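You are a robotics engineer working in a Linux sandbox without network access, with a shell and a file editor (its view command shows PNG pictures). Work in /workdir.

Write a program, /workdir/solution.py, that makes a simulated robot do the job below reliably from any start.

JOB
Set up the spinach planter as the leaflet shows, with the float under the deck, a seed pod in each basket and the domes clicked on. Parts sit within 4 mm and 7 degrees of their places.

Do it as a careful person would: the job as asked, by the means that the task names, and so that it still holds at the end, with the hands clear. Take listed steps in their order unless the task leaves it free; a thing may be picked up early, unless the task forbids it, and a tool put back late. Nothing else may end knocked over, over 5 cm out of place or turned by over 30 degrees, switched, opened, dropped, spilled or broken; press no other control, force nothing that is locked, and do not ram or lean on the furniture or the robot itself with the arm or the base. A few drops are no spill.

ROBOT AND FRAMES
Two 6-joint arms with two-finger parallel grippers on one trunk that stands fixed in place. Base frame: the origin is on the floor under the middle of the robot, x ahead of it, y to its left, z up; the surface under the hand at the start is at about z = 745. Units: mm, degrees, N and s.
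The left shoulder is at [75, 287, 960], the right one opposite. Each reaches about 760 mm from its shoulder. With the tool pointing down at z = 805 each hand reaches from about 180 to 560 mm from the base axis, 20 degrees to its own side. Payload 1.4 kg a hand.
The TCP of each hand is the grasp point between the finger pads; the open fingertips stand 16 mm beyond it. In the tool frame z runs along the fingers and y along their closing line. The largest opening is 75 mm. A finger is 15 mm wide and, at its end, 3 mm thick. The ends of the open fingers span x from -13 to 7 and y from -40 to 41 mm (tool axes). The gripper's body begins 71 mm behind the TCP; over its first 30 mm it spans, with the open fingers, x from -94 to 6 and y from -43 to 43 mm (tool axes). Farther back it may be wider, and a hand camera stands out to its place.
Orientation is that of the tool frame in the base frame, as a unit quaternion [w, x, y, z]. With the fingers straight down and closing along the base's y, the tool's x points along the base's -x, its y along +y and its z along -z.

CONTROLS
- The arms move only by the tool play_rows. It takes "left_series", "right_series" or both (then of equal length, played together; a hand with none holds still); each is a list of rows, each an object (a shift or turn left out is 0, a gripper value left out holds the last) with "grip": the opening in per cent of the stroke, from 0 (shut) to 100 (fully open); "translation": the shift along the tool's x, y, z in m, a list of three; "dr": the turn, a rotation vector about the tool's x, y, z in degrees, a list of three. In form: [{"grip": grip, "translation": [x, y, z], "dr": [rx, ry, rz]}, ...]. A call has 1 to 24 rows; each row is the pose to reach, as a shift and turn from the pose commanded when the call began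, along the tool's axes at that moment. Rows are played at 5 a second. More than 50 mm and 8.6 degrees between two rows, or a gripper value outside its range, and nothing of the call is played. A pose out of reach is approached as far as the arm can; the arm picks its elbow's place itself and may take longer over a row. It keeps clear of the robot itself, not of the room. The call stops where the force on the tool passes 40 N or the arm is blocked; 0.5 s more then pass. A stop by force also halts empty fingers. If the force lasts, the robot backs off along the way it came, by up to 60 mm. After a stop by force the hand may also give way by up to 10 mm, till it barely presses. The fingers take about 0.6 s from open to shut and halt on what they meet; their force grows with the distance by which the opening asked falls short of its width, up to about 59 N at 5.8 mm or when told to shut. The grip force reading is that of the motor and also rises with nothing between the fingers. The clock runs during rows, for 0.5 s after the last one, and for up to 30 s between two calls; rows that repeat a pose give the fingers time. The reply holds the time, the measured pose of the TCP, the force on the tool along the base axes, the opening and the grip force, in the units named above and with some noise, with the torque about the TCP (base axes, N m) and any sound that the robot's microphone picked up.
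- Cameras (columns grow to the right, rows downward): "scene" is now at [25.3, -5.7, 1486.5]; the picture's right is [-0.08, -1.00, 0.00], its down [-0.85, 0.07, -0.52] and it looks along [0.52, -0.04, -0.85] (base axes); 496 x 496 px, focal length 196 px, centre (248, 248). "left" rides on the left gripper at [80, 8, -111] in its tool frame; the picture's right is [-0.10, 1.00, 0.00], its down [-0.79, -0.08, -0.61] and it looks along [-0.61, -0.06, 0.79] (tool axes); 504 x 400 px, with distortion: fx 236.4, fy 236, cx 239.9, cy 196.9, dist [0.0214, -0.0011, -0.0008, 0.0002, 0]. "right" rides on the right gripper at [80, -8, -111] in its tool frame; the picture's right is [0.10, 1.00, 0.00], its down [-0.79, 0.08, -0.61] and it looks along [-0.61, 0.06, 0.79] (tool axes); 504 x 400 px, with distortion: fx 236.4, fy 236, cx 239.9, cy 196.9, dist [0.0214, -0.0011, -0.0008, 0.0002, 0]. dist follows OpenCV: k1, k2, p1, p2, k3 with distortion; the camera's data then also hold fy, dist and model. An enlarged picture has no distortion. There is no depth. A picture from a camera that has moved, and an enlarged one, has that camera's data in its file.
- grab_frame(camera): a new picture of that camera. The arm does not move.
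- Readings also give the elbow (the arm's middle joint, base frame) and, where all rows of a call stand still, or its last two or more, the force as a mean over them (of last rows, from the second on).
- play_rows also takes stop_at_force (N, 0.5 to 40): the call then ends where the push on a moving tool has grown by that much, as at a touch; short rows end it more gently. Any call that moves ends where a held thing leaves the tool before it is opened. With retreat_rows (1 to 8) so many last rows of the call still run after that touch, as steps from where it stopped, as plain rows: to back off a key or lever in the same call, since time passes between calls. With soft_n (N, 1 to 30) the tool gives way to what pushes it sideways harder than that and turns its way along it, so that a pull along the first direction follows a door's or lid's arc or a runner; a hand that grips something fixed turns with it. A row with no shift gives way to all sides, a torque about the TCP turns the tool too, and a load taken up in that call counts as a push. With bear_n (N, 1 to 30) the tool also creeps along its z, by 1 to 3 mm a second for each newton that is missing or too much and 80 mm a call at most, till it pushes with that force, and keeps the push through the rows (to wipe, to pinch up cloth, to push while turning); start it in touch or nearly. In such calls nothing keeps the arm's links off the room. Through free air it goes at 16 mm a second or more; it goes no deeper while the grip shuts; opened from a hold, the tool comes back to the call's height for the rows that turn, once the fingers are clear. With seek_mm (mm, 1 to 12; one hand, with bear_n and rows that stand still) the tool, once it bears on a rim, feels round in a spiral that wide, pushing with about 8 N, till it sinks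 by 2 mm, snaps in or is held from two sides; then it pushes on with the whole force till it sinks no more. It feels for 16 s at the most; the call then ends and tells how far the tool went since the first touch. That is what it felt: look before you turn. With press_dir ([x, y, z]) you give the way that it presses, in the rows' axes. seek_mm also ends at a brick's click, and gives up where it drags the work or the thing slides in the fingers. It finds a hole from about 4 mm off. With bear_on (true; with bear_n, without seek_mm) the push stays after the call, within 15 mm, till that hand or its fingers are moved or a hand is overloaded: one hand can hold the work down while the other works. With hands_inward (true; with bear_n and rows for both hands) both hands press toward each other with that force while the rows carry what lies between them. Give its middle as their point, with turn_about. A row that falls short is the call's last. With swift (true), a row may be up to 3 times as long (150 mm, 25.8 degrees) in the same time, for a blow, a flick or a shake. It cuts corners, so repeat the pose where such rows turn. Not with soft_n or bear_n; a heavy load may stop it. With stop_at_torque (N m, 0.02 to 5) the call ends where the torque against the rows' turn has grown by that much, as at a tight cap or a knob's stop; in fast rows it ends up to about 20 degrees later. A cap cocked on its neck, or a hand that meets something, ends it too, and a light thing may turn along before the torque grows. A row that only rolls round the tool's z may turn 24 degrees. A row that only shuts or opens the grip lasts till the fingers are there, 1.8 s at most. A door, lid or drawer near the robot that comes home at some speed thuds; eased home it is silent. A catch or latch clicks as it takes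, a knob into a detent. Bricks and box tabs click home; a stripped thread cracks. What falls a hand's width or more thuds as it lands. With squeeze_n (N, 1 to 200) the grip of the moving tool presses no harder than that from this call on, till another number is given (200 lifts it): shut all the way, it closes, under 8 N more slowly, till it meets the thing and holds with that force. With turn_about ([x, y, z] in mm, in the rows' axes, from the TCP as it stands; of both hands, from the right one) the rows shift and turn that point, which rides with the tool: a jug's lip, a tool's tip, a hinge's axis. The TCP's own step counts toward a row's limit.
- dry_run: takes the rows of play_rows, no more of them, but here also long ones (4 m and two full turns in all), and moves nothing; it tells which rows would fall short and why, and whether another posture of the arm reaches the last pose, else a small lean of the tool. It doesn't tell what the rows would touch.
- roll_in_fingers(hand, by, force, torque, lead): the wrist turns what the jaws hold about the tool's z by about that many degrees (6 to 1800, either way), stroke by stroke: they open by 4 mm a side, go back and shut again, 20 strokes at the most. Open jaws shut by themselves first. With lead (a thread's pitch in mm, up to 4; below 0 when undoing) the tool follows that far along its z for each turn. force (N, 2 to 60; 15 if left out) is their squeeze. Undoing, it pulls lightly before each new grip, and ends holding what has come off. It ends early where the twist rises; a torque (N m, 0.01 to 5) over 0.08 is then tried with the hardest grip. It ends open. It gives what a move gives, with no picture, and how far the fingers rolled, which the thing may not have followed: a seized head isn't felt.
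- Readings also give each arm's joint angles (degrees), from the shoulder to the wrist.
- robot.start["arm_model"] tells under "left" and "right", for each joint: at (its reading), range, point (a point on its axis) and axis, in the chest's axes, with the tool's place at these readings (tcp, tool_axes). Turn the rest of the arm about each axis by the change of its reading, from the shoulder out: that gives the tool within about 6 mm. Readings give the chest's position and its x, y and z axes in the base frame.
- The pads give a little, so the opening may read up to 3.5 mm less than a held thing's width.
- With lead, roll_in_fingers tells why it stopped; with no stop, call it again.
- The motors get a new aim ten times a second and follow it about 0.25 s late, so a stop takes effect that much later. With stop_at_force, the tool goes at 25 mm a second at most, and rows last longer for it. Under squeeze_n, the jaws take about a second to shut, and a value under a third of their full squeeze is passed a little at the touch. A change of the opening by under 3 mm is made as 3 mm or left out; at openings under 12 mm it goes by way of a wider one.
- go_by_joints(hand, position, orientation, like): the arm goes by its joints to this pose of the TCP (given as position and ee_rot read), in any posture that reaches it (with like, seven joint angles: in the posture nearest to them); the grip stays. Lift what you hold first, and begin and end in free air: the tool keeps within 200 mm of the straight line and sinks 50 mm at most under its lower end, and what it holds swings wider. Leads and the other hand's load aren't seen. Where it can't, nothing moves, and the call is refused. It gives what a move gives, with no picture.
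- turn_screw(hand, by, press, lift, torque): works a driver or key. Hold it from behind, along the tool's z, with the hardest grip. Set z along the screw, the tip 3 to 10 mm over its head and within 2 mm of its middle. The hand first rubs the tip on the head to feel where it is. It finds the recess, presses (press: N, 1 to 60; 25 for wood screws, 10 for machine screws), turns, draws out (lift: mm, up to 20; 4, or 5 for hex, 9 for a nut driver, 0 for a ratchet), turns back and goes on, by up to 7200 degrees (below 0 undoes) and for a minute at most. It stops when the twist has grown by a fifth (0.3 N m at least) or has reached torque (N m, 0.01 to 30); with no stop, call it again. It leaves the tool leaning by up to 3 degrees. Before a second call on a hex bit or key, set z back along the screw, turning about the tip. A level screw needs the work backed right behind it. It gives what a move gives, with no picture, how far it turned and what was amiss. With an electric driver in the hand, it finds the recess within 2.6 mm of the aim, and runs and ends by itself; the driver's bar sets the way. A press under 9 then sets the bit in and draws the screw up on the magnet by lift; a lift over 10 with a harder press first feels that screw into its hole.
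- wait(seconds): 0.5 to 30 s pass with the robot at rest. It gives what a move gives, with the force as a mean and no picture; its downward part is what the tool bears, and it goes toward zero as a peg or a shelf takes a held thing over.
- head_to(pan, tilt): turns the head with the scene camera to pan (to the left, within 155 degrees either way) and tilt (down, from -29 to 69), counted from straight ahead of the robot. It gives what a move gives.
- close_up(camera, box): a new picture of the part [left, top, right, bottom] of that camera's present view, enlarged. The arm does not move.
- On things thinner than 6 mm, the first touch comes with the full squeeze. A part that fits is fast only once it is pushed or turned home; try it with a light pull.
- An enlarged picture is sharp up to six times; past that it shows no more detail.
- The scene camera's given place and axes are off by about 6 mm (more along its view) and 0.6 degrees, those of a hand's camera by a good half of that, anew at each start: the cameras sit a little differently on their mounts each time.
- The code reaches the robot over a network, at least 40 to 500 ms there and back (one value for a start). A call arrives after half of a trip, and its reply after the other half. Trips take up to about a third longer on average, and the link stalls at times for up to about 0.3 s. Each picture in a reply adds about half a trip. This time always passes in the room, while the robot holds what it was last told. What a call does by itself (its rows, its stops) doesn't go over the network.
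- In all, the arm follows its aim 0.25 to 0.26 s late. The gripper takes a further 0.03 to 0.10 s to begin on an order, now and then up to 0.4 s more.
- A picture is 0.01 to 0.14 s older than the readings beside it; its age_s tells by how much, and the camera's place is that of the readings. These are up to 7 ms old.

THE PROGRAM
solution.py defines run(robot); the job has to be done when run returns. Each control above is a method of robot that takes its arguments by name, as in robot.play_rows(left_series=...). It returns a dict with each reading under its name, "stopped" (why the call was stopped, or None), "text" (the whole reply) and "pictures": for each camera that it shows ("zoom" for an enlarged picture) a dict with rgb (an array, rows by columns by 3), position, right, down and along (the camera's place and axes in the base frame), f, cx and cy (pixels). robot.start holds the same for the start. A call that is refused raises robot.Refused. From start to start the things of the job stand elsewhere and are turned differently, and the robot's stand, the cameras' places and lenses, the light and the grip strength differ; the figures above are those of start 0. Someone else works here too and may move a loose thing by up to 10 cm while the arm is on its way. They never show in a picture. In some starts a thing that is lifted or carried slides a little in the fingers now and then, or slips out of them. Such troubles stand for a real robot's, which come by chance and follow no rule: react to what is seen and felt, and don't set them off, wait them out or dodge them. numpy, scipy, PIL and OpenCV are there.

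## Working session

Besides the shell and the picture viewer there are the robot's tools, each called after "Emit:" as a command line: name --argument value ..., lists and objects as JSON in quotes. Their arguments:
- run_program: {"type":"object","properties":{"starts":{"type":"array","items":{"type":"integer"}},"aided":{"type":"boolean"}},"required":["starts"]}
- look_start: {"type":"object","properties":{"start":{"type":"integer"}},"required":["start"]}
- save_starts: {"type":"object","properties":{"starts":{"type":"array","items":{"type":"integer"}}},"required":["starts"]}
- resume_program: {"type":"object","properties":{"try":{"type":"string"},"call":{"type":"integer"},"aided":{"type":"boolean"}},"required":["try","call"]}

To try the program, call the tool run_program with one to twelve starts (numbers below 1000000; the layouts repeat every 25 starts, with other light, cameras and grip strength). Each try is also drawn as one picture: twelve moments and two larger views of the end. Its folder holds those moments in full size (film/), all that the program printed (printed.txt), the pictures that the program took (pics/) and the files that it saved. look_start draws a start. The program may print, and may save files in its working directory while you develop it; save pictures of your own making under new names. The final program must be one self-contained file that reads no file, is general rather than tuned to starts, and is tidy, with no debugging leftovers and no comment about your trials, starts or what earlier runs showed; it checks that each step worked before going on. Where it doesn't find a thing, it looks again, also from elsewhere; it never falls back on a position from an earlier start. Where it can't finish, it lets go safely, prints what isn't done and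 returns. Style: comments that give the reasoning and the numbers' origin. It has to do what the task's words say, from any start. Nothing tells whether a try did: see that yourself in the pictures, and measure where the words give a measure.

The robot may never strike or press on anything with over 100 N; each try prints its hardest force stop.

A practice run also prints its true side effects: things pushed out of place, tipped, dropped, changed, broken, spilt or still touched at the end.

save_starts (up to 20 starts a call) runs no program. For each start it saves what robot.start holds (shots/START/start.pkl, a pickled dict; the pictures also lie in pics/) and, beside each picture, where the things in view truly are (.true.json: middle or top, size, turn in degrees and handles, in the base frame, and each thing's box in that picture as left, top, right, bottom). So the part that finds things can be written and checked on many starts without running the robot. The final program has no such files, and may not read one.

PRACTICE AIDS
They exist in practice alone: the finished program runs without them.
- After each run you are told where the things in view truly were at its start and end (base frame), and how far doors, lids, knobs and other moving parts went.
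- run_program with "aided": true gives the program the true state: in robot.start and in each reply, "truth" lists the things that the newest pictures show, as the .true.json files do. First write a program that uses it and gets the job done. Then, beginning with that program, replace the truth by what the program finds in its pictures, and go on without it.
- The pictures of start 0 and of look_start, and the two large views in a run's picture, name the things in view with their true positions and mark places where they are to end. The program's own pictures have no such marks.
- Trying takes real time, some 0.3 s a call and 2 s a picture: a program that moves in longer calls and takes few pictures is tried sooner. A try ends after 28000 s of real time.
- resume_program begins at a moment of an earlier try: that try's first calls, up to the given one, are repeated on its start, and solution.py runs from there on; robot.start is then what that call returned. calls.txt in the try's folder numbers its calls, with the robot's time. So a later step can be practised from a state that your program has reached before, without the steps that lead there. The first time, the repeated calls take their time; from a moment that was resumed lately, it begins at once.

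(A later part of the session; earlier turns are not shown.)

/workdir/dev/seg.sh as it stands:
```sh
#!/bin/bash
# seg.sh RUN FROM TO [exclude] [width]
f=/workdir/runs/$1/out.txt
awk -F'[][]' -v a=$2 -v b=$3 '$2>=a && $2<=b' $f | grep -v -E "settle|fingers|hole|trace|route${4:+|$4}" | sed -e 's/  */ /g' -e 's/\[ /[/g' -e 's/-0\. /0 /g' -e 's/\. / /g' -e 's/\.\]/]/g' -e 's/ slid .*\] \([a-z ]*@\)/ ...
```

```bash
cd /workdir; cat src/20_vision.py
```

```text
# ---------------------------------------------------------------------------
# Pictures, and the fitting of a known shape to the edges in them
# ---------------------------------------------------------------------------
def unclipped(rgb):
    """Sunlit wood is too bright for the red channel. Its red to green is about its green to blue, which restores that."""
    red, green, blue = np.moveaxis(np.float32(rgb), -1, 0)
    lost = np.maximum(green * np.minimum(green / (blue + 1), 1.8) ** 0.85 - red, 0)
    return np.dstack([red + lost * np.clip((red - 228) / 12, 0, 1), green, blue])


class View:
    """One picture with its lens and the pose of its camera."""

    def __init__(self, picture):
        self.rgb = picture["rgb"]  # dev
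        self.smooth = cv2.GaussianBlur(unclipped(picture["rgb"]), (0, 0), 0.6)
        self.size = vec(*self.smooth.shape[1::-1])
        self.f = vec(picture["f"], picture.get("fy", picture["f"]))
        self.centre = vec(picture["cx"], picture["cy"]) - 0.5  # to OpenCV's pixel centres
        self.dist = np.asarray(picture.get("dist", np.zeros(5)), float)
        u, _, vt = np.linalg.svd(np.column_stack([picture["right"], picture["down"], picture["along"]]))
        self.given = pose(picture["position"], u @ vt)
        self.pose = self.given.copy()
        self.blockers = []  # solids that hide what lies behind them
        self.fingers = []   # solids against which no edge is trusted, before or behind

    @property
    def eye(self):
        return self.pose[:3, 3]

    def coarse(self, point, grain):
        """The same view, shrunk if need be so that a pixel is at least `grain` mm at a point."""
        shrink = int(4 * grain * self.scale(point)) / 4
        if shrink <= 1:
            return self
        view = copy(self)
        view.size = np.round(self.size / shrink)
        view.f, view.centre = self.f * view.size / self.size, (self.centre + 0.5) * view.size / self.size - 0.5
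        view.smooth = cv2.GaussianBlur(cv2.resize(self.smooth, view.size.astype(int), interpolation=cv2.INTER_AREA), (0, 0), 0.6)
        return view

    def lens(self, points):
        """Pixels of points given in the camera's own frame."""
        p = points[..., :2] / np.maximum(points[..., 2:], 1.0)
        if self.dist.any():
            k1, k2, p1, p2, _ = self.dist
            x, y = np.clip(p[..., 0], -2, 2), np.clip(p[..., 1], -2, 2)
            r2 = x * x + y * y
            s = 1 + k1 * r2 + k2 * r2 * r2
            p = np.stack([x * s + 2 * p1 * x * y + p2 * (r2 + 2 * x * x),
                          y * s + p1 * (r2 + 2 * y * y) + 2 * p2 * x * y], -1)
        return p * self.f + self.centre

    def project(self, points):
        return self.lens(apply(inv(self.pose), points))

    def ray(self, pixel):
        p = (np.asarray(pixel, float) - self.centre) / self.f
        p = p / (1 + self.dist[0] * (p * p).sum(-1, keepdims=True))
        d = np.concatenate([p, np.ones_like(p[..., :1])], -1) @ self.pose[:3, :3].T
        return d / np.linalg.norm(d, axis=-1, keepdims=True)

    def on_plane(self, pixel, z):
        d = self.ray(pixel)
        return self.eye + d * ((z - self.eye[2]) / d[..., 2:])

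    def within(self, pixels, margin=3):
        return ((pixels > margin) & (pixels < self.size - 1 - margin)).all(-1)

    def scale(self, point):
        """Pixels per mm at a point."""
        return self.f[0] / max((point - self.eye) @ self.pose[:3, 2], 20.0)

    def silhouette(self, solids, size=None, corner=0):
        """The pixels that some solids cover, in the whole picture or in a window of it."""
        mask = np.zeros((self.size if size is None else size)[::-1].astype(int), np.uint8)
        for solid in solids:
            local = apply(inv(self.pose), solid.points)
            if local[:, 2].max() > 20:
                pixels = np.clip(self.lens(local) - corner, -4000, 4000)
                cv2.fillConvexPoly(mask, cv2.convexHull(np.round(8 * pixels).astype(np.int32)), 1, shift=3)
        return mask

    def colours(self, pixels):
        flat = pixels.reshape(len(pixels), -1, 2).astype(np.float32)
        out = cv2.remap(self.smooth, flat, None, cv2.INTER_LINEAR, borderMode=cv2.BORDER_REPLICATE)
        return out.reshape(pixels.shape[:-1] + (3,))


class Solid:
    """The convex hull of some points: used for hiding and for keeping clear."""

    def __init__(self, points, planes=None):
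        self.points = np.asarray(points, float)
        self.planes = np.unique(ConvexHull(self.points).equations.round(4), axis=0) if planes is None else planes

    def at(self, T):
        normals = self.planes[:, :3] @ T[:3, :3].T
        return Solid(apply(T, self.points), np.column_stack([normals, self.planes[:, 3] - normals @ T[:3, 3]]))

    def hides(self, eye, points):
        start = self.planes[:, :3] @ eye + self.planes[:, 3]
        rate = (points - eye) @ self.planes[:, :3].T
        t = -start / np.where(abs(rate) < 1e-9, 1e-9, rate)
        enters = np.where(rate < 0, t, 0.0).max(-1)
        leaves = np.where(rate >= 0, t, 1.0).min(-1)
        return (enters < leaves) & (enters < 1 - 1.5 / np.linalg.norm(points - eye, axis=-1))


def box(xs, ys, zs):
    return Solid(list(product(xs, ys, zs)))


class Room:
    """Solids that are to be kept clear of. What moves among them is described by balls (x, y, z, radius)."""

    def __init__(self, solids):
        self.planes = np.float32(np.vstack([solid.planes for solid in solids]))
        self.firsts = np.cumsum([0] + [len(solid.planes) for solid in solids[:-1]])

    def gaps(self, balls):
        """For each solid, its distance from the nearest ball."""
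        heights = self.planes[:, :3] @ np.float32(balls[:, :3].T) + self.planes[:, 3:]
        return (np.maximum.reduceat(heights, self.firsts) - balls[:, 3]).min(1)


# A tone is a mix of log colours, so that the strength of the light drops out of a step in it.
# It is higher on the part's side of an edge than on the other side.
WHITE = vec(-0.5, 0.0, 1.5)   # white plastic has the blue that wood, deck and shadow lack
GREEN = vec(-2.0, 3.0, -1.0)
RED = vec(1.5, -1.5, 0.0)
DARK = vec(-1.0, -0.3, 0.3)
PALE = vec(-2.5, 1.5, 1.0)    # a clear dome or steel, against the orange of the wood
RIM = vec(-1.5, 2.0, 0.5)     # the cut edge of a dome, which catches the light, against wood
CUT = vec(-1.0, 2.5, 2.5)     # the same against anything
ANY = vec(0, 0, 0)            # an edge whose brighter side is not known


def logs(rgb):
    return np.log(rgb + 12.0)


def strength(tones, inner, outer):
    """How well steps from one colour to another suit their edges' tones."""
    step, tones = logs(inner) - logs(outer), tones[:, None]
    return np.where(tones.any(-1), (step * tones).sum(-1), np.abs(step).mean(-1))


def edges(points, tangents, outward, tone, weight=1.0):
    """Edge samples as rows of: point, tangent, direction away from the part, tone, weight."""
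    columns = [np.broadcast_to(c, (len(points), 3)) for c in (points, tangents, outward, tone)]
    return np.column_stack(columns + [np.full(len(points), weight)])


def line(a, b, outward, tone, step=6.0, weight=1.0):
    a, b = vec(*a), vec(*b)
    n = max(int(norm(b - a) / step), 2)
    return edges(a + (b - a) * ((np.arange(n) + 0.5) / n)[:, None], unit(b - a), outward, tone, weight)


def circle(centre, radius, tone, side=1.0, n=24, weight=1.0):
    """A level circle; side is 1 where the part lies inside it and -1 for a hole."""
    a = np.linspace(0, 2 * np.pi, n, endpoint=False)
    out = np.column_stack([np.cos(a), np.sin(a), 0 * a])
    return edges(vec(*centre) + radius * out, np.cross(Z, out), side * out, tone, weight)


def rectangle(half_x, half_y, z, tone, side=1.0, trim=2.0):
    """Four level lines; the short ones are sampled more densely so that they count enough."""
    rows = []
    for s in (-1, 1):
        rows.append(line((s * half_x, trim - half_y, z), (s * half_x, half_y - trim, z), s * side * X, tone, 8))
        rows.append(line((trim - half_x, s * half_y, z), (half_x - trim, s * half_y, z), s * side * Y, tone, 4))
    return np.vstack(rows)


class Trace:
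    """The edges of a shape at pose T that a view can show."""

    def __init__(self, view, shape, T):
        rows = shape.outline(apply(inv(T), view.eye))
        world = apply(T, rows[:, :3])
        local = apply(inv(view.pose), world)
        keep = view.within(view.lens(local)) & (local[:, 2] > 50)
        for solid in view.blockers:
            keep &= ~solid.hides(view.eye, world)
        for solid in view.fingers:
            keep &= ~solid.hides(view.eye, 3 * world - 2 * view.eye)
        rows, local = rows[keep], local[keep]
        R = view.pose[:3, :3].T @ T[:3, :3]
        self.view, self.points, self.tones, self.weights = view, rows[:, :3], rows[:, 9:12], rows[:, 12]
        self.pixels = view.lens(local)
        along = view.lens(local + 0.5 * rows[:, 3:6] @ R.T) - self.pixels
        along /= np.maximum(np.linalg.norm(along, axis=1, keepdims=True), 1e-9)
        across = np.column_stack([-along[:, 1], along[:, 0]])
        out = view.lens(local + 0.5 * rows[:, 6:9] @ R.T) - self.pixels
        self.along, self.normals = along, across * np.sign((across * out).sum(1, keepdims=True) + 1e-12)

    def score(self, shifts, width=1.5):
        """The edges' mean contrast (-1 to 1) when the trace is moved by each of these pixel shifts."""
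        at = self.pixels[:, None] + shifts
        off = width * self.normals[:, None]
        s = np.tanh(strength(self.tones, self.view.colours(at - off), self.view.colours(at + off)) / 0.4)
        return (self.weights @ (s * self.view.within(at, 1))) / max(self.weights.sum(), 1e-9)

    def search(self, reach):
        """For each edge sample, the offset to the best step along its normal and whether there is one."""
        s = np.arange(-reach - 2.5, reach + 2.6, 0.5)
        at = self.pixels[:, None] + s[:, None] * self.normals[:, None]
        rgb = sum(self.view.colours(at + k * self.along[:, None]) for k in (-1.0, 0.0, 1.0)) / 3
        inner, outer, s = rgb[:, :-5], rgb[:, 5:], (s[:-5] + s[5:]) / 2
        steps = strength(self.tones, inner, outer)
        peak = np.zeros_like(steps, bool)
        peak[:, 2:-2] = (steps[:, 2:-2] >= steps[:, 1:-3]) & (steps[:, 2:-2] > steps[:, 3:-1])
        merit = peak * np.sqrt(np.maximum(steps, 0)) * np.exp(-0.5 * (s / (reach + 1)) ** 2)
        best = np.clip(merit.argmax(1), 2, len(s) - 3)
        i = np.arange(len(best))
        # The log tone picks the step; the plain colours place it, as blur mixes them evenly.
        change = ((inner - outer) * (inner - outer)[i, best][:, None]).sum(-1)
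        near = best[:, None] + np.arange(-1, 2)
        top = near[i, change[i[:, None], near].argmax(1)]
        a, b, c = change[i, top - 1], change[i, top], change[i, top + 1]
        offset = s[top] + 0.5 * np.clip(0.5 * (c - a) / np.maximum(2 * b - a - c, 1e-6), -1, 1)
        return offset, (merit[i, best] > 0) & (steps[i, best] > 0.07)


def spread(mm, degrees):
    """The information matrix of a pose known to these standard deviations (numbers or triples)."""
    return np.diag(1 / np.r_[np.broadcast_to(mm, 3), np.broadcast_to(degrees, 3)].astype(float) ** 2)


def spread_about(pivot, T, mm, degrees):
    """The same for pose T, where the deviations are those of the frame `pivot` along its own axes."""
    A = np.kron(np.eye(2), pivot[:3, :3].T)
    A[:3, 3:] = pivot[:3, :3].T @ np.radians(np.cross(np.eye(3), pivot[:3, 3] - T[:3, 3])).T
    return A.T @ spread(mm, degrees) @ A


class Fit:
    """The pose of a shape that best explains the edges in a view, near an expected pose.

    prior is the information matrix of `expected`. After the fit, `seen` is the information that
    the picture alone gave, `count` how many of the `samples` of edges in view were found, `support`
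    their share, `weakest` that share for the worst direction (a long part that was moved lengthwise
    keeps its long edges), and `surprise` the squared distance from what was expected, in deviations.
    """

    def __init__(self, view, shape, expected, prior, start=None, reaches=(6, 4, 2.5, 2)):
        self.pose = T = expected if start is None else start
        view = view.coarse(T[:3, 3], shape.grain)
        self.expected, self.prior, self.seen = expected, prior, np.zeros((6, 6))
        self.samples = self.count = self.support = self.weakest = self.surprise = 0
        # A seventh unknown widens the whole outline, as glare or an error of 0.1 mm in a size would.
        held = np.pad(prior, (0, 1))
        held[6, 6] = 1 / (0.3 ** 2 + (0.1 * view.scale(T[:3, 3])) ** 2)
        for reach in reaches:
            trace = Trace(view, shape, T)
            if len(trace.points) < 6:
                return
            offset, found = trace.search(reach)
            arm = trace.points @ T[:3, :3].T
            J = ((view.project(T[:3, 3] + arm + 0.05 * np.eye(3)[:, None]) - trace.pixels) * trace.normals).sum(-1).T / 0.05
            J = np.column_stack([J, np.radians(np.cross(arm, J)), np.ones(len(J))])
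            # Neighbouring samples err alike, so they count as 40 independent ones at most.
            weight = found * trace.weights * min(1.0, 40 / max(found @ trace.weights, 1)) / (0.3 + 0.1 * reach) ** 2
            step, pull = np.zeros(7), np.r_[gap(T, expected), 0]
            for width in (reach, reach / 2, reach / 3, reach / 3):
                w = weight / (1 + ((offset - J @ step) / width) ** 2) ** 2
                H = J.T @ (J * w[:, None])
                step = np.linalg.solve(H + held, J.T @ (w * offset) + held @ pull)
            T = nudged(T, step[:6])
        good = found & (abs(offset - J @ step) < 1.0)
        self.pose, self.count, self.support = T, int(good.sum()), float(trace.weights @ good / trace.weights.sum())
        self.samples, self.seen = len(good), H[:6, :6] - np.outer(H[6, :6], H[6, :6]) / (H + held)[6, 6]
        self.surprise = float((step - pull) @ held @ (step - pull))
        some, every = (J.T @ (J * w[:, None]) + held for w in (good * trace.weights, trace.weights))
        self.weakest = min(float(eigh(some, every, eigvals_only=True)[0]), self.support)

    def with_doubt(self, before, error):
        """The pose and its covariance, if the expected pose has the covariance `before` and what the
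        picture tells has a further error of this covariance."""
        share = np.linalg.inv(np.eye(6) + self.seen @ error)
        doubt = np.linalg.inv(np.linalg.inv(before) + share @ self.seen)
        return nudged(self.expected, doubt @ share @ (self.prior + self.seen) @ gap(self.expected, self.pose)), doubt


def depth_doubt(view, point, share=0.008):
    """The covariance of a pose's distance from the eye: that is judged from size, to about 0.8 per cent."""
    ray = np.r_[share * (point - view.eye), 0, 0, 0]
    return np.outer(ray, ray)


def slide(view, shape, T, radius, step=1.5):
    """T moved across the view to where its outline has the most contrast, and that contrast."""
    trace = Trace(view, shape, T)
    if len(trace.points) < 6:
        return T, 0.0
    k = np.arange(-int(radius / step), int(radius / step) + 1) * step
    shifts = np.array([(u, v) for u in k for v in k if np.hypot(u, v) <= radius])
    score = trace.score(shifts, max(1.5, step))
    best = (score - 0.05 * ((shifts / radius) ** 2).sum(1)).argmax()
    middle = trace.pixels.mean(0)
    R = swing(view.ray(middle), view.ray(middle + shifts[best]))
    return pose(view.eye + R @ (T[:3, 3] - view.eye), R @ T[:3, :3]), float(score[best])


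def scan(view, shape, T, shifts):
    """The contrast of a shape's outline when it is moved from T by each of these 3-D shifts."""
    rows = shape.outline(apply(inv(T), view.eye))
    inner, outer = (view.project(apply(T, rows[:, :3] + side * rows[:, 6:9])[:, None] + shifts) for side in (-2.5, 2.5))
    steps = strength(rows[:, 9:12], view.colours(inner), view.colours(outer))
    u, v = np.moveaxis(np.clip(outer, 0, view.size - 1).astype(int), -1, 0)
    return (np.tanh(steps / 0.2) * view.within(outer) * (view.silhouette(view.blockers)[v, u] == 0)).mean(0)
```

```bash
cd /workdir; dev/seg.sh 038_start69 60 135 "" 170 | tail -30; grep -E "trace|long" runs/038_start69/out.txt | sed -n 1,24p | cut -c1-170; ls runs/038_start69/pics | sed -n 1,60p | tr '\n' ' '
```

```text
[89] survey 0.92 dome@[376 -335 774] t1 ERR [33 -84.9 -0.2] t0
[89] survey 0.92 dome@[429 -233 774] t0 ERR [-0.1 -2.1 -0.1] t0
[89] survey 0.91 pod@[505 433 776] t1 ERR [1.2 0.3 -0.2] t0
[89] survey 0.89 pod@[328 356 788] t1 ERR [0.4 1.2 -0.1] t0
[89] survey 0.88 basket@[583 344 784] t0 ERR [1.6 0.3 0.4] t0
[89] survey 0.87 dome@[501 -387 768] t22 ERR [0.4 -2.8 -1.3] t20
[89] survey 0.87 basket@[279 285 772] t0 ERR [0.2 1.4 0.2] t0
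[89] survey 0.87 basket@[396 351 784] t0 ERR [0.7 0.9 0.4] t0
[89] survey 0.83 basket@[353 422 772] t0 ERR [0.8 0.9 0.3] t0
[89] survey 0.82 pod@[648 272 762] t100 ERR [17 6.4 -14.2] t0
[89] plan left 2.7 [473.9 13.4 775 ] tilt 0 q [-33 49 78 38 -10 -31] 42 hold [-1.3 23.1 16.6] 20
[91] edges deck 1.0 1.0 164 [-0.7 1.2 0.6 0.1 -0.1 0 ] deck@[473 15 776] t0 ERR [0.3 0.6 0.7] t0
[91] again []
[91] plan left 1.2 [473.2 14.6 775.7] tilt 0 q [-33 49 79 37 -10 -31] 42 hold [-1.3 23.1 16.6] 20
[93] close 1.0 1.0 131 0.0 [0 -0.1 0.1 -0.1 0.1 -0.1] deck@[473 14 776] t0 ERR [0.2 0.5 0.8] t0
[94] reach [-0.9 0.6 0.5 0.1 0.2 -0.1]
[96] grip [-0.7 0.6 0.4 0 0 -0.1] width 20.1 22
[99] held 0.9 0.71 145 0.4 [-0.6 -0.2 0.3 -0.1 -0.1 0 ] deck@[449 13 903] t0 ERR [-0.1 -0.4 1.6] t0
[100] held 0.83 0.45 110 0.5 [-0.2 0.2 -0.1 0 0 0 ] deck@[449 14 902] t0 ERR [-0.1 -0.1 1.2] t0
[100] place q [-35 37 69 59 -11 -33] (2.842170943040401e-14, 37)
[109] held 0.95 0.79 108 0.6 [0.5 -0.1 -1 0 -0.1 -0.1] deck@[371 12 865] t0 ERR [0.2 0.3 0.1] t0
[109] lined [1.5 -0.1] 0.7
[116] held 0.95 0.82 110 0.2 [0.4 0.4 -0.6 0 0 0 ] deck@[369 13 866] t0 ERR [0.3 0.2 0.1] t0
[116] lined [1.6 0.3] 0.6
[123] held 0.94 0.79 108 0.4 [0.2 0.1 -0.2 0 -0.1 -0.1] deck@[370 11 867] t0 ERR [-0.2 0.2 0.6] t0
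[123] lined [1.4 0 ] 0.7
[125] held 0.94 0.86 109 2.7 [0.2 -1 -1.3 0.1 0.1 -0.1] deck@[370 12 836] t0 ERR [0.8 0.4 -1.2] t0
[125] lower [1.5 -1.6] [0.9, 0.2, 0.4] deck@[369 12 837] t0 ERR [0.3 0.6 -0.1] t0
[132] held 0.85 0.56 94 0.6 [0.6 0.3 -1.6 0.1 0.1 0.1] deck@[374 13 838] t1 ERR [1.1 0.4 -0.4] t1
[132] lined [1.1 0.4] 0.6
[6] long [(0.71, ([370.,  12.]), 0), (0.42, ([368.,  12.]), 3), (0.37, ([372.,  12.]), -3), (0.28, ([352.,  14.]), -6)]
[7] long [(0.97, ([472.,  14.]), 0), (0.86, ([474.,  12.]), 3), (0.78, ([474.,  14.]), -3), (0.56, ([470.,  14.]), 6)]
[7] long [(0.89, ([570.,  14.]), 0), (0.53, ([568.,  14.]), 3), (0.49, ([564.,  14.]), -3), (0.36, ([578.,  14.]), 6)]
[10] trace 16.0 0.83 0.56 168 [ 0.5  0.   0.  -0.  -0.   0.2]
[10] trace 38.0 0.93 0.85 169 [ 1.5  0.2  0.   0.  -0.  -0. ]
[28] trace 70.0 0.77 0.57 232 [-0.   0.1  0.   0.   0.  -0. ]
[31] trace 16.0 0.79 0.51 159 [-0.1 -0.1 -0.  -0.   0.   0. ]
[31] trace 38.0 0.8 0.62 145 [-0.  -0.3  0.   0.  -0.  -0. ]
[49] trace 70.0 0.75 0.55 227 [-0. -0.  0.  0.  0. -0.]
[52] trace 16.0 0.79 0.52 160 [ 0.  0. -0. -0.  0.  0.]
[52] trace 38.0 0.8 0.6 146 [-0.  -0.1  0.   0.  -0.   0. ]
[53] trace 70.0 0.76 0.56 230 [0. 0. 0. 0. 0. 0.]
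[56] trace 16.0 0.81 0.55 164 [-0.  0. -0. -0.  0. -0.]
[56] trace 38.0 0.81 0.63 147 [-0.  0.  0.  0. -0. -0.]
[67] trace 70.0 0.77 0.56 233 [ 0.1 -0.1  0.   0.  -0.  -0. ]
[75] trace 70.0 0.72 0.52 203 [ 0.2 -0.1  0.   0.  -0.   0. ]
[78] trace 70.0 0.66 0.43 164 [ 0.4 -0.   0.   0.  -0.   0.1]
[85] trace 70.0 0.76 0.57 230 [ 0.  -0.1  0.   0.   0.   0. ]
[86] trace 70.0 0.76 0.57 230 [ 0.  0.  0.  0.  0. -0.]
[89] trace 16.0 0.79 0.52 159 [ 0. -0. -0. -0.  0.  0.]
[89] trace 38.0 0.81 0.65 148 [-0. -0.  0.  0. -0.  0.]
[100] trace 70.0 0.78 0.59 225 [ 0. -0.  0.  0. -0. -0.]
[109] trace 70.0 0.75 0.57 128 [ 0.5  0.3  0.1  0.  -0.   0. ]
[116] trace 70.0 0.72 0.56 126 [ 0.6  0.   0.1  0.  -0.   0. ]
000_left.json 000_left.png 000_right.json 000_right.png 000_scene.json 000_scene.png 006_scene.json 006_scene.png 007_zoom.json 007_zoom.png 008_zoom.json 008_zoom.png 009_zoom.json 009_zoom.png 010_zoom.json 010_zoom.png 011_zoom.json 011_zoom.png 014_left.json 014_left.png 017_left.json 017_left.png 020_left.json 020_left.png 022_left.json 022_left.png 026_left.json 026_left.png 028_left.json 028_left.png 033_left.json 033_left.png 036_zoom.json 036_zoom.png 037_zoom.json 037_zoom.png 038_zoom.json 038_zoom.png 039_zoom.json 039_zoom.png 042_right.json 042_right.png 045_right.json 045_right.png 048_right.json 048_right.png 050_right.json 050_right.png 054_right.json 054_right.png 057_right.json 057_right.png 059_right.json 059_right.png 063_zoom.json 063_zoom.png 064_zoom.json 064_zoom.png 065_zoom.json 065_zoom.png 
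```

```bash
cd /workdir; cat src/30_shapes.py; cat dev/base.py
```

```text
# ---------------------------------------------------------------------------
# The parts. Sizes were measured in enlarged pictures. Each part's frame has its origin in the
# middle of its underside and z up as it ends; the long parts run along y, the float's end at -y.
# ---------------------------------------------------------------------------
BENCH_Z, BOARD_Z = 745.0, 757.0  # the bench, and the 12 mm board on which the kit is laid out
BOARD_HALF = vec(160, 380)
TANK_HEIGHT, SOCKET_Y, FLOAT_Y = 70.0, 164.5, -115.0
HOLES_Y = (107.5, 51.3, -5.0, -61.3)
DECK_THICKNESS = 16.0
# Where the parts' undersides end, above the tank's.
FLOOR_Z, LEDGE_Z, BASKET_Z, POD_Z, DOME_Z, POST_Z, BAR_Z = 4.0, 62.0, 38.0, 42.0, 87.0, 20.0, 196.0
PAD = vec(-2, 0, 8)  # the middle of the fingertips' faces in the tool frame, 9 mm from their ends
TIP = vec(4, 0, 17)  # their corner that touches when they lean

# A way to hold a part: the tool's pose in the part's frame, the width between the fingers, and
# how much worse it is than the best way.
Grasp = namedtuple("Grasp", "pose width cost")


def grasp_at(point, R, width, cost, pad=PAD):
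    return Grasp(pose(point - R @ pad, R), width, cost)


def facing(rows, eye):
    """Which edge samples have their outward side turned to the eye."""
    return ((eye - rows[:, :3]) * rows[:, 6:9]).sum(1) > 0


def cone(profile, y=0.0):
    return Solid(np.vstack([circle((0, y, z), r, ANY, n=12)[:, :3] for r, z in profile]))


def grid_of_balls(xs, ys, zs, radius):
    return np.array([(x, y, z, radius) for x in xs for y in ys for z in zs], float)


def long_grasps(middle, raised, width, thickness, rolls=(0, 7, 13, 19, 25)):
    """Grasps across a long part, `raised` above its middle. Far off, the hand has to roll about the
    part's length to reach it; the part then stays level, held by two opposite edges."""
    grasps = []
    for yaw, lean, y, roll in product((-90, 90), range(-35, 41, 5), (0, -25, 25), rolls):
        R = turn(Y * -roll)
        grasps.append(grasp_at(middle + R @ vec(0, y, raised), R @ tool_axes(yaw, lean),
                               width * R[0, 0] + thickness * R[2, 0], abs(lean) / 30 + abs(y) / 20 + roll / 4))
    return grasps


class Shape:
    grain = 0.6  # mm: finer detail, such as a bevel, is not in the outlines
    grasps_within = []


class Tank(Shape):
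    name, middle = "tank", vec(0, 0, 35)
    solids = [box((-42, 42), (-152, 152), (0, 69.5))] + [cone([(12, 0), (12, 69.5)], y) for y in (-SOCKET_Y, SOCKET_Y)]
    walls = solids[1:] + [box(xs, ys, (0, 69.5)) for s in (-1, 1) for xs, ys in
                          (((s * 30, s * 42), (-152, 152)), ((-42, 42), (s * 142, s * 152)))]

    def outline(self, eye):
        rows = [rectangle(42, 152, TANK_HEIGHT, WHITE), rectangle(30, 142.4, TANK_HEIGHT, WHITE, -1)]
        for s in (-1, 1):
            rim = circle((0, s * SOCKET_Y, TANK_HEIGHT), 12.5, WHITE, n=20)
            rows += [rim[abs(rim[:, 1]) > 156], circle((0, s * SOCKET_Y, TANK_HEIGHT), 8.5, WHITE, -1, n=16)]
            if s * eye[0] > 52:
                rows.append(line((s * 42, -148, 0), (s * 42, 148, 0), -Z, WHITE, 10))
        return np.vstack(rows)


class Deck(Shape):
    name, mass, squeeze, middle, spins = "deck", 0.10, 200, vec(0, 0, 8), (0,)
    height, ends = DECK_THICKNESS, np.array(list(product((-28, 28), (-141, 141), (0,))), float)
    solids = [box((-28.5, 28.5), (-141, 141), (0, 15.5))]
    balls = grid_of_balls((-20.5, 0, 20.5), np.linspace(-133, 133, 22), (8,), 8)
    # The fingertips go 8 mm into two holes and pinch the web between them, so that they are clear of
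    # the tank's rim. Failing that, they take the upper half of its sides.
    grasps_within = [grasp_at(vec(0, (a + b) / 2, 16), tool_axes(0, lean), 21.5, abs(lean - 20) / 5, vec(-3, 0, 9))
                     for a, b in zip(HOLES_Y[1:], HOLES_Y[2:]) for lean in (10, 15, 20, 25, 30)]
    grasps = [grasp._replace(cost=grasp.cost + 15) for grasp in long_grasps(middle, 8, 57, 16)]

    def outline(self, eye):
        top = rectangle(28.7, 141.5, DECK_THICKNESS, GREEN)
        rows = [top[~facing(top, eye)]]
        for s in (-1, 1):
            if s * eye[0] > 28.5:
                rows.append(line((s * 28.7, -139, 0), (s * 28.7, 139, 0), -Z, GREEN, 8))
            if s * eye[1] > 141.5:
                rows.append(line((-26, s * 141.5, 0), (26, s * 141.5, 0), -Z, GREEN, 4))
        # A hole's far wall is green too, but darker: so brightness counts as well there.
        rows += [circle((0, y, DECK_THICKNESS), 17.5, GREEN / 2 + 0.6, -1) for y in HOLES_Y]
        return np.vstack(rows + [circle((0, FLOAT_Y, DECK_THICKNESS), 6.5, GREEN / 2 + 0.6, -1, n=12)])


class Bar(Shape):
    name, mass, squeeze, middle, spins = "light bar", 0.15, 200, vec(0, 0, 31), (0,)
    height, ends = 38.0, np.array([SOCKET_Y * Y, -SOCKET_Y * Y])
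    solids = [box((-24, 24), (-180, 180), (24, 38))] + [cone([(14, 0), (14, 24)], y) for y in (-SOCKET_Y, SOCKET_Y)]
    balls = np.vstack([grid_of_balls((-17, 0, 17), np.linspace(-173, 173, 30), (31,), 7),
                       grid_of_balls((0,), (-SOCKET_Y, SOCKET_Y), (12,), 12)])
    # Fallen over, it rests on its sockets and one edge of its body, and is taken by the other edge.
    fallen = pose((-28, 0, 12.4), turn(Y * 66))
    grasps = long_grasps(middle, -3, 48, 14) + long_grasps(middle, 11, 48, 14, (90,))

    def outline(self, eye):
        """The green stripe, the sockets if they show, and the silhouette of the body: a box with its
        edges rounded by 5 mm. Its underside is in shadow, and so counts as background."""
        def lit(axis, side):
            return side * (eye - self.middle)[axis] > half[axis] + 5 and (axis, side) != (2, -1)

        rows, half = [rectangle(3, 141, 38, GREEN, trim=1)[:None if eye[2] > 60 else 0]], vec(19, 175.6, 2)
        for along, (i, j) in enumerate(((1, 2), (2, 0), (0, 1))):
            for a, b in product((-1, 1), repeat=2):
                if lit(i, a) != lit(j, b):
                    at = (a * np.eye(3)[i] + b * np.eye(3)[j]) * half
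                    end = half * np.eye(3)[along]
                    out = unit(np.cross(end, at + self.middle - eye))
                    out *= np.sign(out @ (at / half))
                    at = at + 5 * out + self.middle
                    rows.append(line(at - end, at + end, out, WHITE, 8 if along == 1 else 4))
        for foot, side in product(self.ends, (-1, 1)) if abs(eye[0]) > 2.5 * (eye[2] - 24) else ():
            out = side * unit(np.cross(Z, eye - foot))
            rows.append(line(foot + 14 * out, foot + 14 * out + 15 * Z, out, WHITE, 3))
        return np.vstack(rows)


class Holder(Shape):
    """The wooden block in which the posts come."""
    name, middle, holes = "holder", vec(0, 0, 20), (pose((0, -37, 0)), pose((0, 37, 0)))
    solids = [box((-20, 20), (-65, 65), (0, 39.5))]

    def outline(self, eye):
        top = rectangle(20, 65, 40, ANY)
        foot = top[facing(top, eye)]
        foot[:, 2], foot[:, 6:9] = 0, -Z
        return np.vstack([top, foot])


class Rim(Shape):
    """The cut edge of a dome. It shows as a bright ring unless it stands flat on the wood, and tells
    the dome's tilt much better than the clear wall does. Fingers pinch it by 5.5 per cent."""
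    grain = 0.5

    def __init__(self, pinched=np.zeros(2)):
        self.inner, self.outer = circle(1.7 * Z, 20.4, CUT, -1, n=36), circle(1.7 * Z, 22.4, CUT, n=36)
        for rows in (self.inner, self.outer):
            rows[:, :2] -= 0.055 * np.outer(rows[:, :2] @ pinched, pinched)

    def outline(self, eye):
        return np.vstack([self.inner, self.outer[facing(self.outer, eye) | (eye[2] < 0)]])


class Cap(Shape):
    """The flat of a post's top, which is grey against the wood while its sides mirror that."""
    grain = 2.2  # at the post's foot, which is nearly three times as far from the hand camera

    def outline(self, eye):
        return circle(POST.height * Z, 6, PALE, n=24 * (angle(eye - POST.height * Z, Z) < 60))


class Lathe(Shape):
    """A round part: a profile of (radius, height) from the bottom up, and the tone of each stretch.

    hulls are profiles of convex pieces that enclose it. holds lists where on its axis the fingers
    may take it, as (height, width, cost). rings are circles on an end face, seen from that end only.
    """
    mass, spins, ends = 0.0, range(0, 360, 15), np.zeros((1, 3))

    def __init__(self, name, profile, tones, hulls, holds, centre, squeeze, rings=()):
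        self.name, self.rings, self.squeeze, self.middle = name, rings, squeeze, centre * Z
        self.r, self.z = np.array(profile, float).T
        self.tones = np.broadcast_to(tones, (len(profile) - 1, 3))
        self.height = self.z[-1]
        self.solids = [cone(hull) for hull in hulls]
        levels = np.union1d(self.z, np.arange(0, self.height, 5))
        self.skin = np.vstack([circle((0, 0, z), np.interp(z, self.z, self.r), ANY, n=24)[:, :3] for z in levels])
        self.balls = np.vstack([self.ring_of_balls(z) for z in np.linspace(4, self.height - 4, int(self.height / 7))])
        self.grasps = [grasp_at(height * Z, tool_axes(0, lean), width, cost + (pad - 8) / 3, PAD + (pad - 8) * Z)
                       for height, width, cost in holds for lean in range(-180, 180, 10) for pad in (8, 11)]
        self.circles = [np.vstack([circle((0, 0, z), r, self.tones[min(i, len(self.tones) - 1)],
                                          n=max(12, int(2.4 * r))) for i, (r, z) in enumerate(profile)])]

    def ring_of_balls(self, z):
        r = np.interp(z, self.z, self.r)
        centres = circle((0, 0, z), r - 6, ANY, n=8)[:, :3] if r > 9 else [z * Z]
        return np.column_stack([centres, np.full(len(centres), 6 if r > 9 else r)])

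    def outline(self, eye):
        """The silhouette: of the profile's circles and of the lines where the sight grazes its cones."""
        rows, far, towards = list(self.circles), max(np.hypot(eye[0], eye[1]), 1e-6), np.arctan2(eye[1], eye[0])
        for r0, z0, r1, z1, tone in zip(self.r, self.z, self.r[1:], self.z[1:], self.tones):
            slope = (r1 - r0) / max(z1 - z0, 1e-6)
            c = (r0 + slope * (eye[2] - z0)) / far
            if z1 - z0 > 3 and abs(c) < 1:
                for a in (towards - np.arccos(c), towards + np.arccos(c)):
                    out = vec(np.cos(a), np.sin(a), 0)
                    rows.append(line(r0 * out + z0 * Z, r1 * out + z1 * Z, out, tone, max(2.5, (z1 - z0) / 24)))
        rows = np.vstack(rows)
        across = np.cross(rows[:, :3] - eye, rows[:, 3:6])
        across *= 0.25 / np.maximum(np.linalg.norm(across, axis=1, keepdims=True), 1e-9)
        ahead, behind = self.covers(eye, rows[:, :3] + across), self.covers(eye, rows[:, :3] - across)
        rows[:, 6:9] = np.where(ahead[:, None], -across, across) * 4
        rows, rings = rows[ahead != behind], []
        for z, radius, tone, side, up in self.rings:
            if (eye[2] - z) * up > 0.4 * far:
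                rings.append(circle((0, 0, z), radius, tone, side, n=max(8, int(1.6 * radius)), weight=0.7))
                rows = rows[(abs(np.hypot(rows[:, 0], rows[:, 1]) - radius) > 2) | (abs(rows[:, 2] - z) > 14)]
        return np.vstack([rows] + rings)

    def covers(self, eye, points):
        """Which of the sight lines through these points pass through the part."""
        d = points - eye
        d[:, 2] = np.where(abs(d[:, 2]) < 1e-3, 1e-3, d[:, 2])
        rate = d[:, :2] / d[:, 2:]
        foot = eye[:2] - rate * eye[2]
        slope = np.diff(self.r) / np.maximum(np.diff(self.z), 1e-6)
        r0 = self.r[:-1] - slope * self.z[:-1]
        # Along a sight line, (distance from the axis)^2 - radius^2 is a parabola in the height.
        a = (rate ** 2).sum(1, keepdims=True) - slope ** 2
        b = (rate * foot).sum(1, keepdims=True) - slope * r0
        c = (foot ** 2).sum(1, keepdims=True) - r0 ** 2
        lowest = np.clip(-b / np.where(abs(a) < 1e-12, 1e-12, a), self.z[:-1], self.z[1:])
        return np.any([(a * z + 2 * b) * z + c < 0 for z in (lowest, self.z[:-1], self.z[1:])], axis=(0, 2))


class Group(Shape):
    """Shapes that are fixed to each other, each with its pose in the group's frame, and solids that hide them."""

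    def __init__(self, members, hiding=()):
        self.members = members
        self.pieces = [placed(shape, T) for shape, T in members] + [list(hiding)]

    def outline(self, eye):
        out = []
        for i, (shape, T) in enumerate(self.members):
            rows = shape.outline(apply(inv(T), eye)).copy()
            rows[:, :3] = apply(T, rows[:, :3])
            rows[:, 3:6], rows[:, 6:9] = rows[:, 3:6] @ T[:3, :3].T, rows[:, 6:9] @ T[:3, :3].T
            for solid in sum(self.pieces[:i] + self.pieces[i + 1:], []):
                rows = rows[~solid.hides(eye, rows[:, :3])]
            out.append(rows)
        return np.vstack(out)


def placed(shape, T):
    return [solid.at(T) for solid in shape.solids]


class Thing:
    def __init__(self, shape, T):
        self.shape, self.pose, self.solids, self.middle = shape, T, placed(shape, T), apply(T, shape.middle)

    @property
    def points(self):
        return np.vstack([solid.points for solid in self.solids])


TANK, DECK, BAR, HOLDER = Tank(), Deck(), Bar(), Holder()
BASKET = Lathe("basket", [(11.7, 0), (17.2, 39.9), (22, 40), (22, 49.3), (18.2, 49.4), (18.2, 55)], DARK,
               hulls=[[(11.7, 0), (17.2, 40)], [(22, 40), (22, 49.3), (18.2, 55)]],
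               holds=[(47, 44, 0)], centre=36, squeeze=30, rings=[(55, 15.5, vec(0.6, 0.6, 0.6), -1, 1)])
POD = Lathe("pod", [(8.2, 0), (9, 3), (12.9, 40.5), (12.9, 62)], DARK,
            hulls=[[(9, 0), (13, 39), (13, 62)]], holds=[(54, 26, 0), (44, 26, 2), (28, 24, 4)], centre=35, squeeze=20,
            rings=[(61.3, 2, vec(0.5, 0.5, 0), 1, 1)])
DOME = Lathe("dome", [(20.3, 0), (21.2, 17), (21, 23.5), (18.3, 29.5), (7, 33.5)], PALE,
             hulls=[[(22, 0), (22, 23), (18.3, 29.5), (7, 34)]], holds=[(17, 44, 0), (13, 44, 1), (9, 44, 2)],
             centre=16, squeeze=30, rings=[(0, 19.6, RIM, -1, -1), (0, 22.7, RIM, 1, -1)])
DOME.grain = 1.4  # its clear wall shows as two outlines, 1.7 mm apart, which have to merge
FLOAT = Lathe("float", [(12, 0), (15, 3), (15, 22), (12, 25), (4.5, 25.1), (4.5, 90.5), (3, 94)],
              [WHITE] * 4 + [RED] * 2, hulls=[[(15, 0), (15, 25)], [(4.5, 25), (4.5, 94)]],
              holds=[(76, 9, 0), (13, 30, 2)], centre=22, squeeze=30)
POST = Lathe("post", [(7, 0), (7, 200)], ANY, hulls=[[(7, 0), (7, 200)]],
             holds=[(115, 14, 0), (145, 14, 1), (180, 14, 2)], centre=100, squeeze=200)
# With the fingers leaning by about 34 degrees, a post's top stands right before the hand camera.
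POST.grasps = [g._replace(cost=g.cost + 2 * max(0, 1 - norm(g.pose[:3, 2] - tool_axes(0, 34)[:, 2]) / np.radians(14)))
               for g in POST.grasps]

# ---------------------------------------------------------------------------
# The hand, in the tool frame, as measured in side views. A finger is a triangle that tapers
# from 102 x 25 mm at the body to 11 x 3 mm at its end.
# ---------------------------------------------------------------------------
FINGER_Z = (-62, -50, -40, -22, -10, 17)
FINGER_BACK, FINGER_THICKNESS = (-96, -80, -61, -41, -30, -5), (25, 21, 18, 12, 8, 3)


def finger_balls():
    balls, z = [], 15.0
    while z > -66:
        back, half = np.interp(z, FINGER_Z, FINGER_BACK), np.interp(z, FINGER_Z, FINGER_THICKNESS) / 2
        r = max(half, 2.0)
        balls += [(x, r, z, r) for x in np.linspace(back + r, 6 - r, int((6 - back) / max(1.8 * r, 5)) + 1)]
        z -= max(1.5 * r, 4.5)
    return np.array(balls)


FINGER = finger_balls()
PALM = np.vstack([grid_of_balls((-82, -57, -31, -7), (-33, -11, 11, 33), (-80,), 16),  # the fingers' rails
                  grid_of_balls((-44,), (0,), (-115, -140, -165), 33), [(-88, 0, -102, 17)],  # the motors
                  grid_of_balls(range(0, 75, 12), (0,), (-122,), 12), [(88, 0, -120, 21)]])  # camera and stalk
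HAND_BACK = [box((-104, -8), (-36, 36), (-200, -100)), box((-8, 108), (-24, 24), (-142, -100))]


@lru_cache
def hand_balls(opening):
    finger = FINGER + (0, opening / 2, 0, 0)
    return np.vstack([finger, finger * (1, -1, 1, 1), PALM])


def hand_solids(opening):
    """The fingers and the palm, a little too large, for what they hide."""
    fingers = [Solid([(x, s * (opening / 2 + y), z + 1) for z, back, thick in zip(FINGER_Z, FINGER_BACK, FINGER_THICKNESS)
                      for x in (back - 1, 7.5) for y in (-1.2, thick + 1.5)]) for s in (-1, 1)]
    return fingers + [box((-96, 9), (-65, 65), (-100, -60))]


def balls_at(T, balls):
    return np.column_stack([apply(T, balls[:, :3]), balls[:, 3]])
import sys,glob; sys.path.insert(0,'/workdir/dev')
from logs import *
for _f in sorted(glob.glob('/workdir/src/*.py')): exec(compile(open(_f).read(),_f,'exec'))
np.set_printoptions(precision=2,suppress=True,linewidth=200)
def rectify(v,origin,a,b,na,nb,s,grid=10):
    # picture of the plane origin + i*a + j*b ; s px per mm; centred
    J,I=np.mgrid[0:int(nb*s),0:int(na*s)]
    P=origin+((I/s-na/2)[...,None])*a+((J/s-nb/2)[...,None])*b
    uv=v.project(P).astype(np.float32)
    im=cv2.remap(v.rgb,uv[...,0],uv[...,1],cv2.INTER_CUBIC)
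    for k in range(-int(na/2/grid),int(na/2/grid)+1):
        x=int(round((k*grid+na/2)*s)); cv2.line(im,(x,0),(x,8),(0,255,255),1)
        if k%2==0: cv2.putText(im,str(k*grid),(x-10,20),0,0.35,(0,255,255))
    for k in range(-int(nb/2/grid),int(nb/2/grid)+1):
        y=int(round((k*grid+nb/2)*s)); cv2.line(im,(0,y),(8,y),(0,255,255),1); cv2.putText(im,str(k*grid),(10,y+4),0,0.35,(0,255,255))
    return im
def draw(v,items,scale=2,crop=None,found=True):
    im=cv2.resize(v.rgb,None,fx=scale,fy=scale,interpolation=cv2.INTER_CUBIC)
    allp=[]
    for shape,T in items:
        t=Trace(v,shape,T)
        if len(t.points)==0: continue
        off,f=t.search(2)
        for p,o,k in zip(t.pixels,off,f):
            c=(0,255,255) if k and abs(o)<1 else (255,0,255)
            cv2.circle(im,tuple(np.round(((p+0.5)*scale-0.5)*8).astype(int).tolist()),8,c,-1,cv2.LINE_AA,3)
        allp.append(t.pixels)
    if crop and allp:
        c=(np.vstack(allp).min(0)+np.vstack(allp).max(0))/2*scale
        im=cv2.getRectSubPix(im,(crop,crop),(float(round(c[0])),float(round(c[1]))))
    return im
```

```bash
cd /workdir; awk -F'[][]' '$2>=130 && $2<=150' runs/038_start69/out.txt | grep -v settle | cut -c1-170 | head -30; cat dev/logs.py; sed -n 1,200p dev/harness.py
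```

```text
[132] trace 70.0 0.73 0.65 128 [-0.2 -0.3  0.  -0.  -0.   0.1]
[132] held 0.85 0.56 94 0.6 [ 0.6  0.3 -1.6  0.1  0.1  0.1] slid 0.93 0.7 [-0.5  0.3 -1.4  0.4  3.1  0.3] deck@[374.  13. 838.] t1 ERR [ 1.1  0.4 -0.4] t1
[132] lined [1.1 0.4] 0.6
[139] trace 70.0 0.73 0.6 128 [-0.5 -0.2  0.  -0.  -0.   0. ]
[139] held 0.92 0.85 102 0.6 [ 0.9  0.3 -2.   0.1  0.1  0. ] slid 0.88 0.68 [ 0.5  0.2 -1.7  0.3  1.8  0.4] deck@[373.  13. 837.] t0 ERR [ 0.9  0.5 -0.9] t0
[139] lined [2.2 0.3] 0.5
[146] trace 70.0 0.73 0.64 128 [-0.2 -0.3  0.  -0.  -0.   0.1]
[146] held 0.89 0.81 96 0.8 [ 1.1 -0.1 -1.4  0.   0.2  0.1] slid 0.9 0.74 [ 0.3 -0.2 -1.2  0.1  2.4  0.3] deck@[373.  14. 837.] t0 ERR [ 0.6  0.4 -0.8] t0
[146] lined [0.8 0.4] 0.6
[148] trace 70.0 0.71 0.41 122 [-0.2 -0.6  0.  -0.  -0.   0.1]
[148] held 0.97 0.9 90 0.8 [ 1.2  0.  -1.1  0.   0.2  0. ] slid 0.97 0.9 [ 0.4 -0.  -0.8 -0.1  2.5  0. ] deck@[373.  13. 830.] t0 ERR [ 0.5 -0.  -1.6] t0
[148] lower [0.9 2.8] [-0.6, -0.6, 0.6] deck@[373.  13. 832.] t0 ERR [-0.2 -0.1 -0.5] t0
[150] trace 70.0 0.76 0.57 139 [-0.1 -0.5  0.  -0.  -0.   0.1]
[150] held 0.95 0.83 77 0.5 [-0.  -0.3 -0.  -0.1  0.1 -0.1] slid 0.99 0.96 [-0.8 -0.3  0.3 -0.5  2.3 -0.3] deck@[373.  14. 828.] t0 ERR [ 0.  -0.  -0.2] t1
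[150] lower [1.3 1.1] [0.0, -1.0, 1.6] deck@[373.  14. 828.] t0 ERR [ 0.   0.  -0.2] t1
import pickle,cv2,glob,numpy as np
def find(run):
    f=glob.glob(f'/workdir/runs/{run}/log.pkl'); assert len(f)>=1,run; return sorted(f)[0]
def load(run,decode=True):
    out=[]
    with open(find(run),'rb') as f:
        while True:
            try: e=pickle.load(f)
            except Exception: break
            if decode:
                for p in e[2].get('pictures',{}).values(): p['rgb']=cv2.imdecode(p['rgb'],1)
            out.append(e)
    return out
def montage(ims,n,out,size=None):
    if size: ims=[cv2.resize(i,(size,int(size*i.shape[0]/i.shape[1])),interpolation=cv2.INTER_AREA if size<i.shape[1] else cv2.INTER_CUBIC) for i in ims]
    h=max(i.shape[0] for i in ims);w=max(i.shape[1] for i in ims)
    W=np.zeros((h*((len(ims)+n-1)//n),w*min(n,len(ims)),3),np.uint8)
    for k,i in enumerate(ims): W[h*(k//n):h*(k//n)+i.shape[0],w*(k%n):w*(k%n)+i.shape[1]]=i
    cv2.imwrite('/workdir/pics/'+out,W[:,:,::-1])

# ---- development only: log every call for replay ----
import pickle as _pk, traceback as _tb, time as _time
np.set_printoptions(precision=1, suppress=True, linewidth=220, legacy='1.25')
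_NAMES = {'net basket': 'basket', 'spinach seed pod': 'pod', 'grow dome': 'dome', 'water float': 'float', 'lamp post': 'post',
          'planter deck': 'deck', 'grow light bar': 'light bar', 'planter tank': 'tank'}
_D = {}
_SH = {s.name: s for s in (DECK, BAR, BASKET, POD, DOME, FLOAT, POST)}
def _pack(r):
    r = dict(r)
    r['pictures'] = {c: dict(p, rgb=cv2.imencode('.png', p['rgb'], [cv2.IMWRITE_PNG_COMPRESSION, 1])[1]) for c, p in r.get('pictures', {}).items()}
    return r
class _Logged:
    def __init__(s, robot):
        s._r = robot; s.start = robot.start; s.Refused = robot.Refused
        if _STATE: s.start = dict(robot.start, pictures={h: robot.grab_frame(camera=h)['pictures'][h] for h in HANDS})
        s._f = open('log.pkl', 'wb'); _pk.dump(('start', {}, _pack(robot.start)), s._f); s.n = 0; s.truth = robot.start.get('truth'); s.last = None
    def __getattr__(s, name):
        f = getattr(s._r, name)
        def call(**k):
            s.n += 1
            try: r = f(**k)
            except s.Refused as e:
                _pk.dump((name, k, {'refused': str(e)}), s._f); s._f.flush(); note('REFUSED', name, e); raise
            _pk.dump((name, k, _pack(r)), s._f); s._f.flush()
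            s.truth = r.get('truth', s.truth)
            if r.get('heard') or r.get('stopped'): note('HEARD', r.get('heard'), r.get('stopped'))
            for a in _D['job'].arms.values() if s.truth and 'M' in _D else ():
                if a.held and name == 'play_rows':
                    q = inverse(a.hand, tool_of(r, a.hand)); T = a.model(q); t, c = _nearest(a.held.shape, T @ a.held.pose)
                    if t:
                        now = np.r_[apply(inv(T) @ _D['M'], t['centre'])]
                        if s.last is not None and s.last[0] is a and s.last[2] == s.n - 1 and 4.5 < norm(now - s.last[1]) and norm(now) < 80 + 100 * (a.held.shape is POST): note('SLIDE', a.held.shape.name, now - s.last[1], t['centre'], t['tilt'])
                        s.last = a, now, s.n
                elif a.held and s.last: s.last = s.last[0], s.last[1], s.n
            return r
        return call
def note(*a):
    _D['out'].write('[%d] %s\n' % (_D['R'].n, ' '.join(str(x) for x in a).replace('array', ''))); _D['out'].flush()
def keep(tag, view, shape, T, arm=None):
    sc = _D.get('scene')
    _pk.dump(dict(n=_D['R'].n, tag=tag, pose=view.pose, shape=shape.name, T=T, tool=arm and arm.tool, opening=arm and arm.opening, M=_D.get('M'),
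                  blockers=[(s.points, s.planes) for s in view.blockers], fingers=[(s.points, s.planes) for s in view.fingers], tank=sc and sc.tank, board=sc and hasattr(sc, 'board') and sc.board.pose,
                  held=arm and arm.held and arm.held.pose, doubt=arm and arm.held_doubt, fitted=sc and [(t.shape.name, t.pose) for t in sc.fitted]), _D['keep']); _D['keep'].flush()
def _truths(name):
    return [t for t in _D['R'].truth or [] if _NAMES.get(t['name'], t['name']) == name or name in t['name']]
def dev_frame(sc):
    _D['scene'] = sc
    d = _truths('deck')
    if d: _D['true_tank'] = pose(vec(d[0]['centre'][0] - 100, d[0]['centre'][1], 757)); _D['M'] = sc.tank @ inv(_D['true_tank'])
def _nearest(shape, T):
    c = apply(T, (0, 0, {TANK: 35}.get(shape) or shape.height / 2))
    ts = _truths(shape.name)
    if not ts or 'M' not in _D: return None, c
    return min(ts, key=lambda t: norm(apply(_D['M'], t['centre']) - c)), c
def off_truth(shape, T):
    t, c = _nearest(shape, T)
    head = '%s@%s t%.0f' % (shape.name, c.round(), angle(T[:3, 2], Z))
    return head if t is None else head + ' ERR %s t%s' % (c - apply(_D['M'], t['centre']), t.get('tilt'))
def in_tank(shape, T):
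    t, c = _nearest(shape, T)
    return None if t is None else (apply(inv(_D['scene'].tank) @ _D['M'], t['centre']), t.get('tilt'), t.get('yaw'))
def dev_trace(e):
    if not isinstance(e, Trouble): note('PRINT', _tb.format_exc()[-400:])
_STATE = _STATES = None
_ONLY = None
def dev_skip(job, seat):
    k = _D['i'] = _D.get('i', -1) + 1
    if _STATE and k < _D['k']: return True
    if _ONLY and not _ONLY(job, k, seat): return True
    sc = job.scene; th = lambda t: (t.shape.name, t.pose)
    st = dict(k=k, n0=_D.get('n0', 0), n=_D['R'].n + _D.get('n0', 0), tank=sc.tank, tank_then=sc.tank_then, loose=[th(t) for t in sc.loose], fitted=[th(t) for t in sc.fitted], holder=sc.holder.pose, board=sc.board.pose,
              clutter=[s.points for s in sc.clutter], M=_D.get('M'), true_tank=_D.get('true_tank'), correction=sc.head.correction, wanted=[s.name for s in sc.wanted],
              last_seen={s.name: T for s, T in sc.last_seen.items()},
              arms={h: {n: getattr(a, n) for n in ('errors', 'covariance', 'aim', 'load', 'base_angle', 'mount', 'q')} for h, a in job.arms.items()})
    _pk.dump(st, open('state%02d.pkl' % k, 'wb'))
    note('=====', k, seat.shape.name, 'cpu', round(_time.process_time()))
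def dev_start(job):
    _D['job'] = job
    if not _STATE: return False
    import base64
    st = _pk.loads(base64.b64decode(_STATE)); S = _SH
    sc = job.scene = Scene.__new__(Scene); sc.left = []
    _D.update(scene=sc, k=st['k'], n0=st['n'], true_tank=st['true_tank'])
    if st['M'] is not None: _D['M'] = st['M']
    sc.tank = st['tank']; sc.tank_then = st.get('tank_then', st['tank']); sc.loose = [Thing(S[n], T) for n, T in st['loose']]; sc.fitted = [Thing(S[n], T) for n, T in st['fitted']]
    sc.holder = Thing(HOLDER, st['holder']); sc.clutter = [Solid(p) for p in st['clutter']]
    sc.wanted = [S[n] for n in st['wanted']]; sc.last_seen = {S[n]: T for n, T in st['last_seen'].items()}
    sc.board = Board.__new__(Board); sc.board.pose = st['board']
    sc.board.solids = [box((0, 2000), (-2000, 2000), (0, BENCH_Z)), box(*zip(-BOARD_HALF, BOARD_HALF), (-20, 0)).at(sc.board.pose)]
    sc.head = Head.__new__(Head); sc.head.robot = job.robot; sc.head.correction = st['correction']
    sc.head.whole = View(job.robot.grab_frame(camera='scene')['pictures']['scene']); sc.head.whole.pose = st['correction'] @ sc.head.whole.given
    for h, a in job.arms.items(): a.__dict__.update(st['arms'][h])
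    return True
_run = run
def run(robot):
    import builtins
    global _STATE
    if _STATES: _STATE = _STATES[min(_STATES, key=lambda c: abs(c - robot.start['clock']))]
    _D.update(out=open('out.txt', 'w'), keep=open('keep.pkl', 'wb'), R=_Logged(robot)); lines = []
    def _print(*a):
        lines.append(' '.join(str(x) for x in a)); note('PRINT', lines[-1])
    globals()['print'] = _print
    try: _run(_D['R'])
    except Exception: _print(_tb.format_exc()[-500:])
    builtins.print('\n'.join(lines)[-600:])
```

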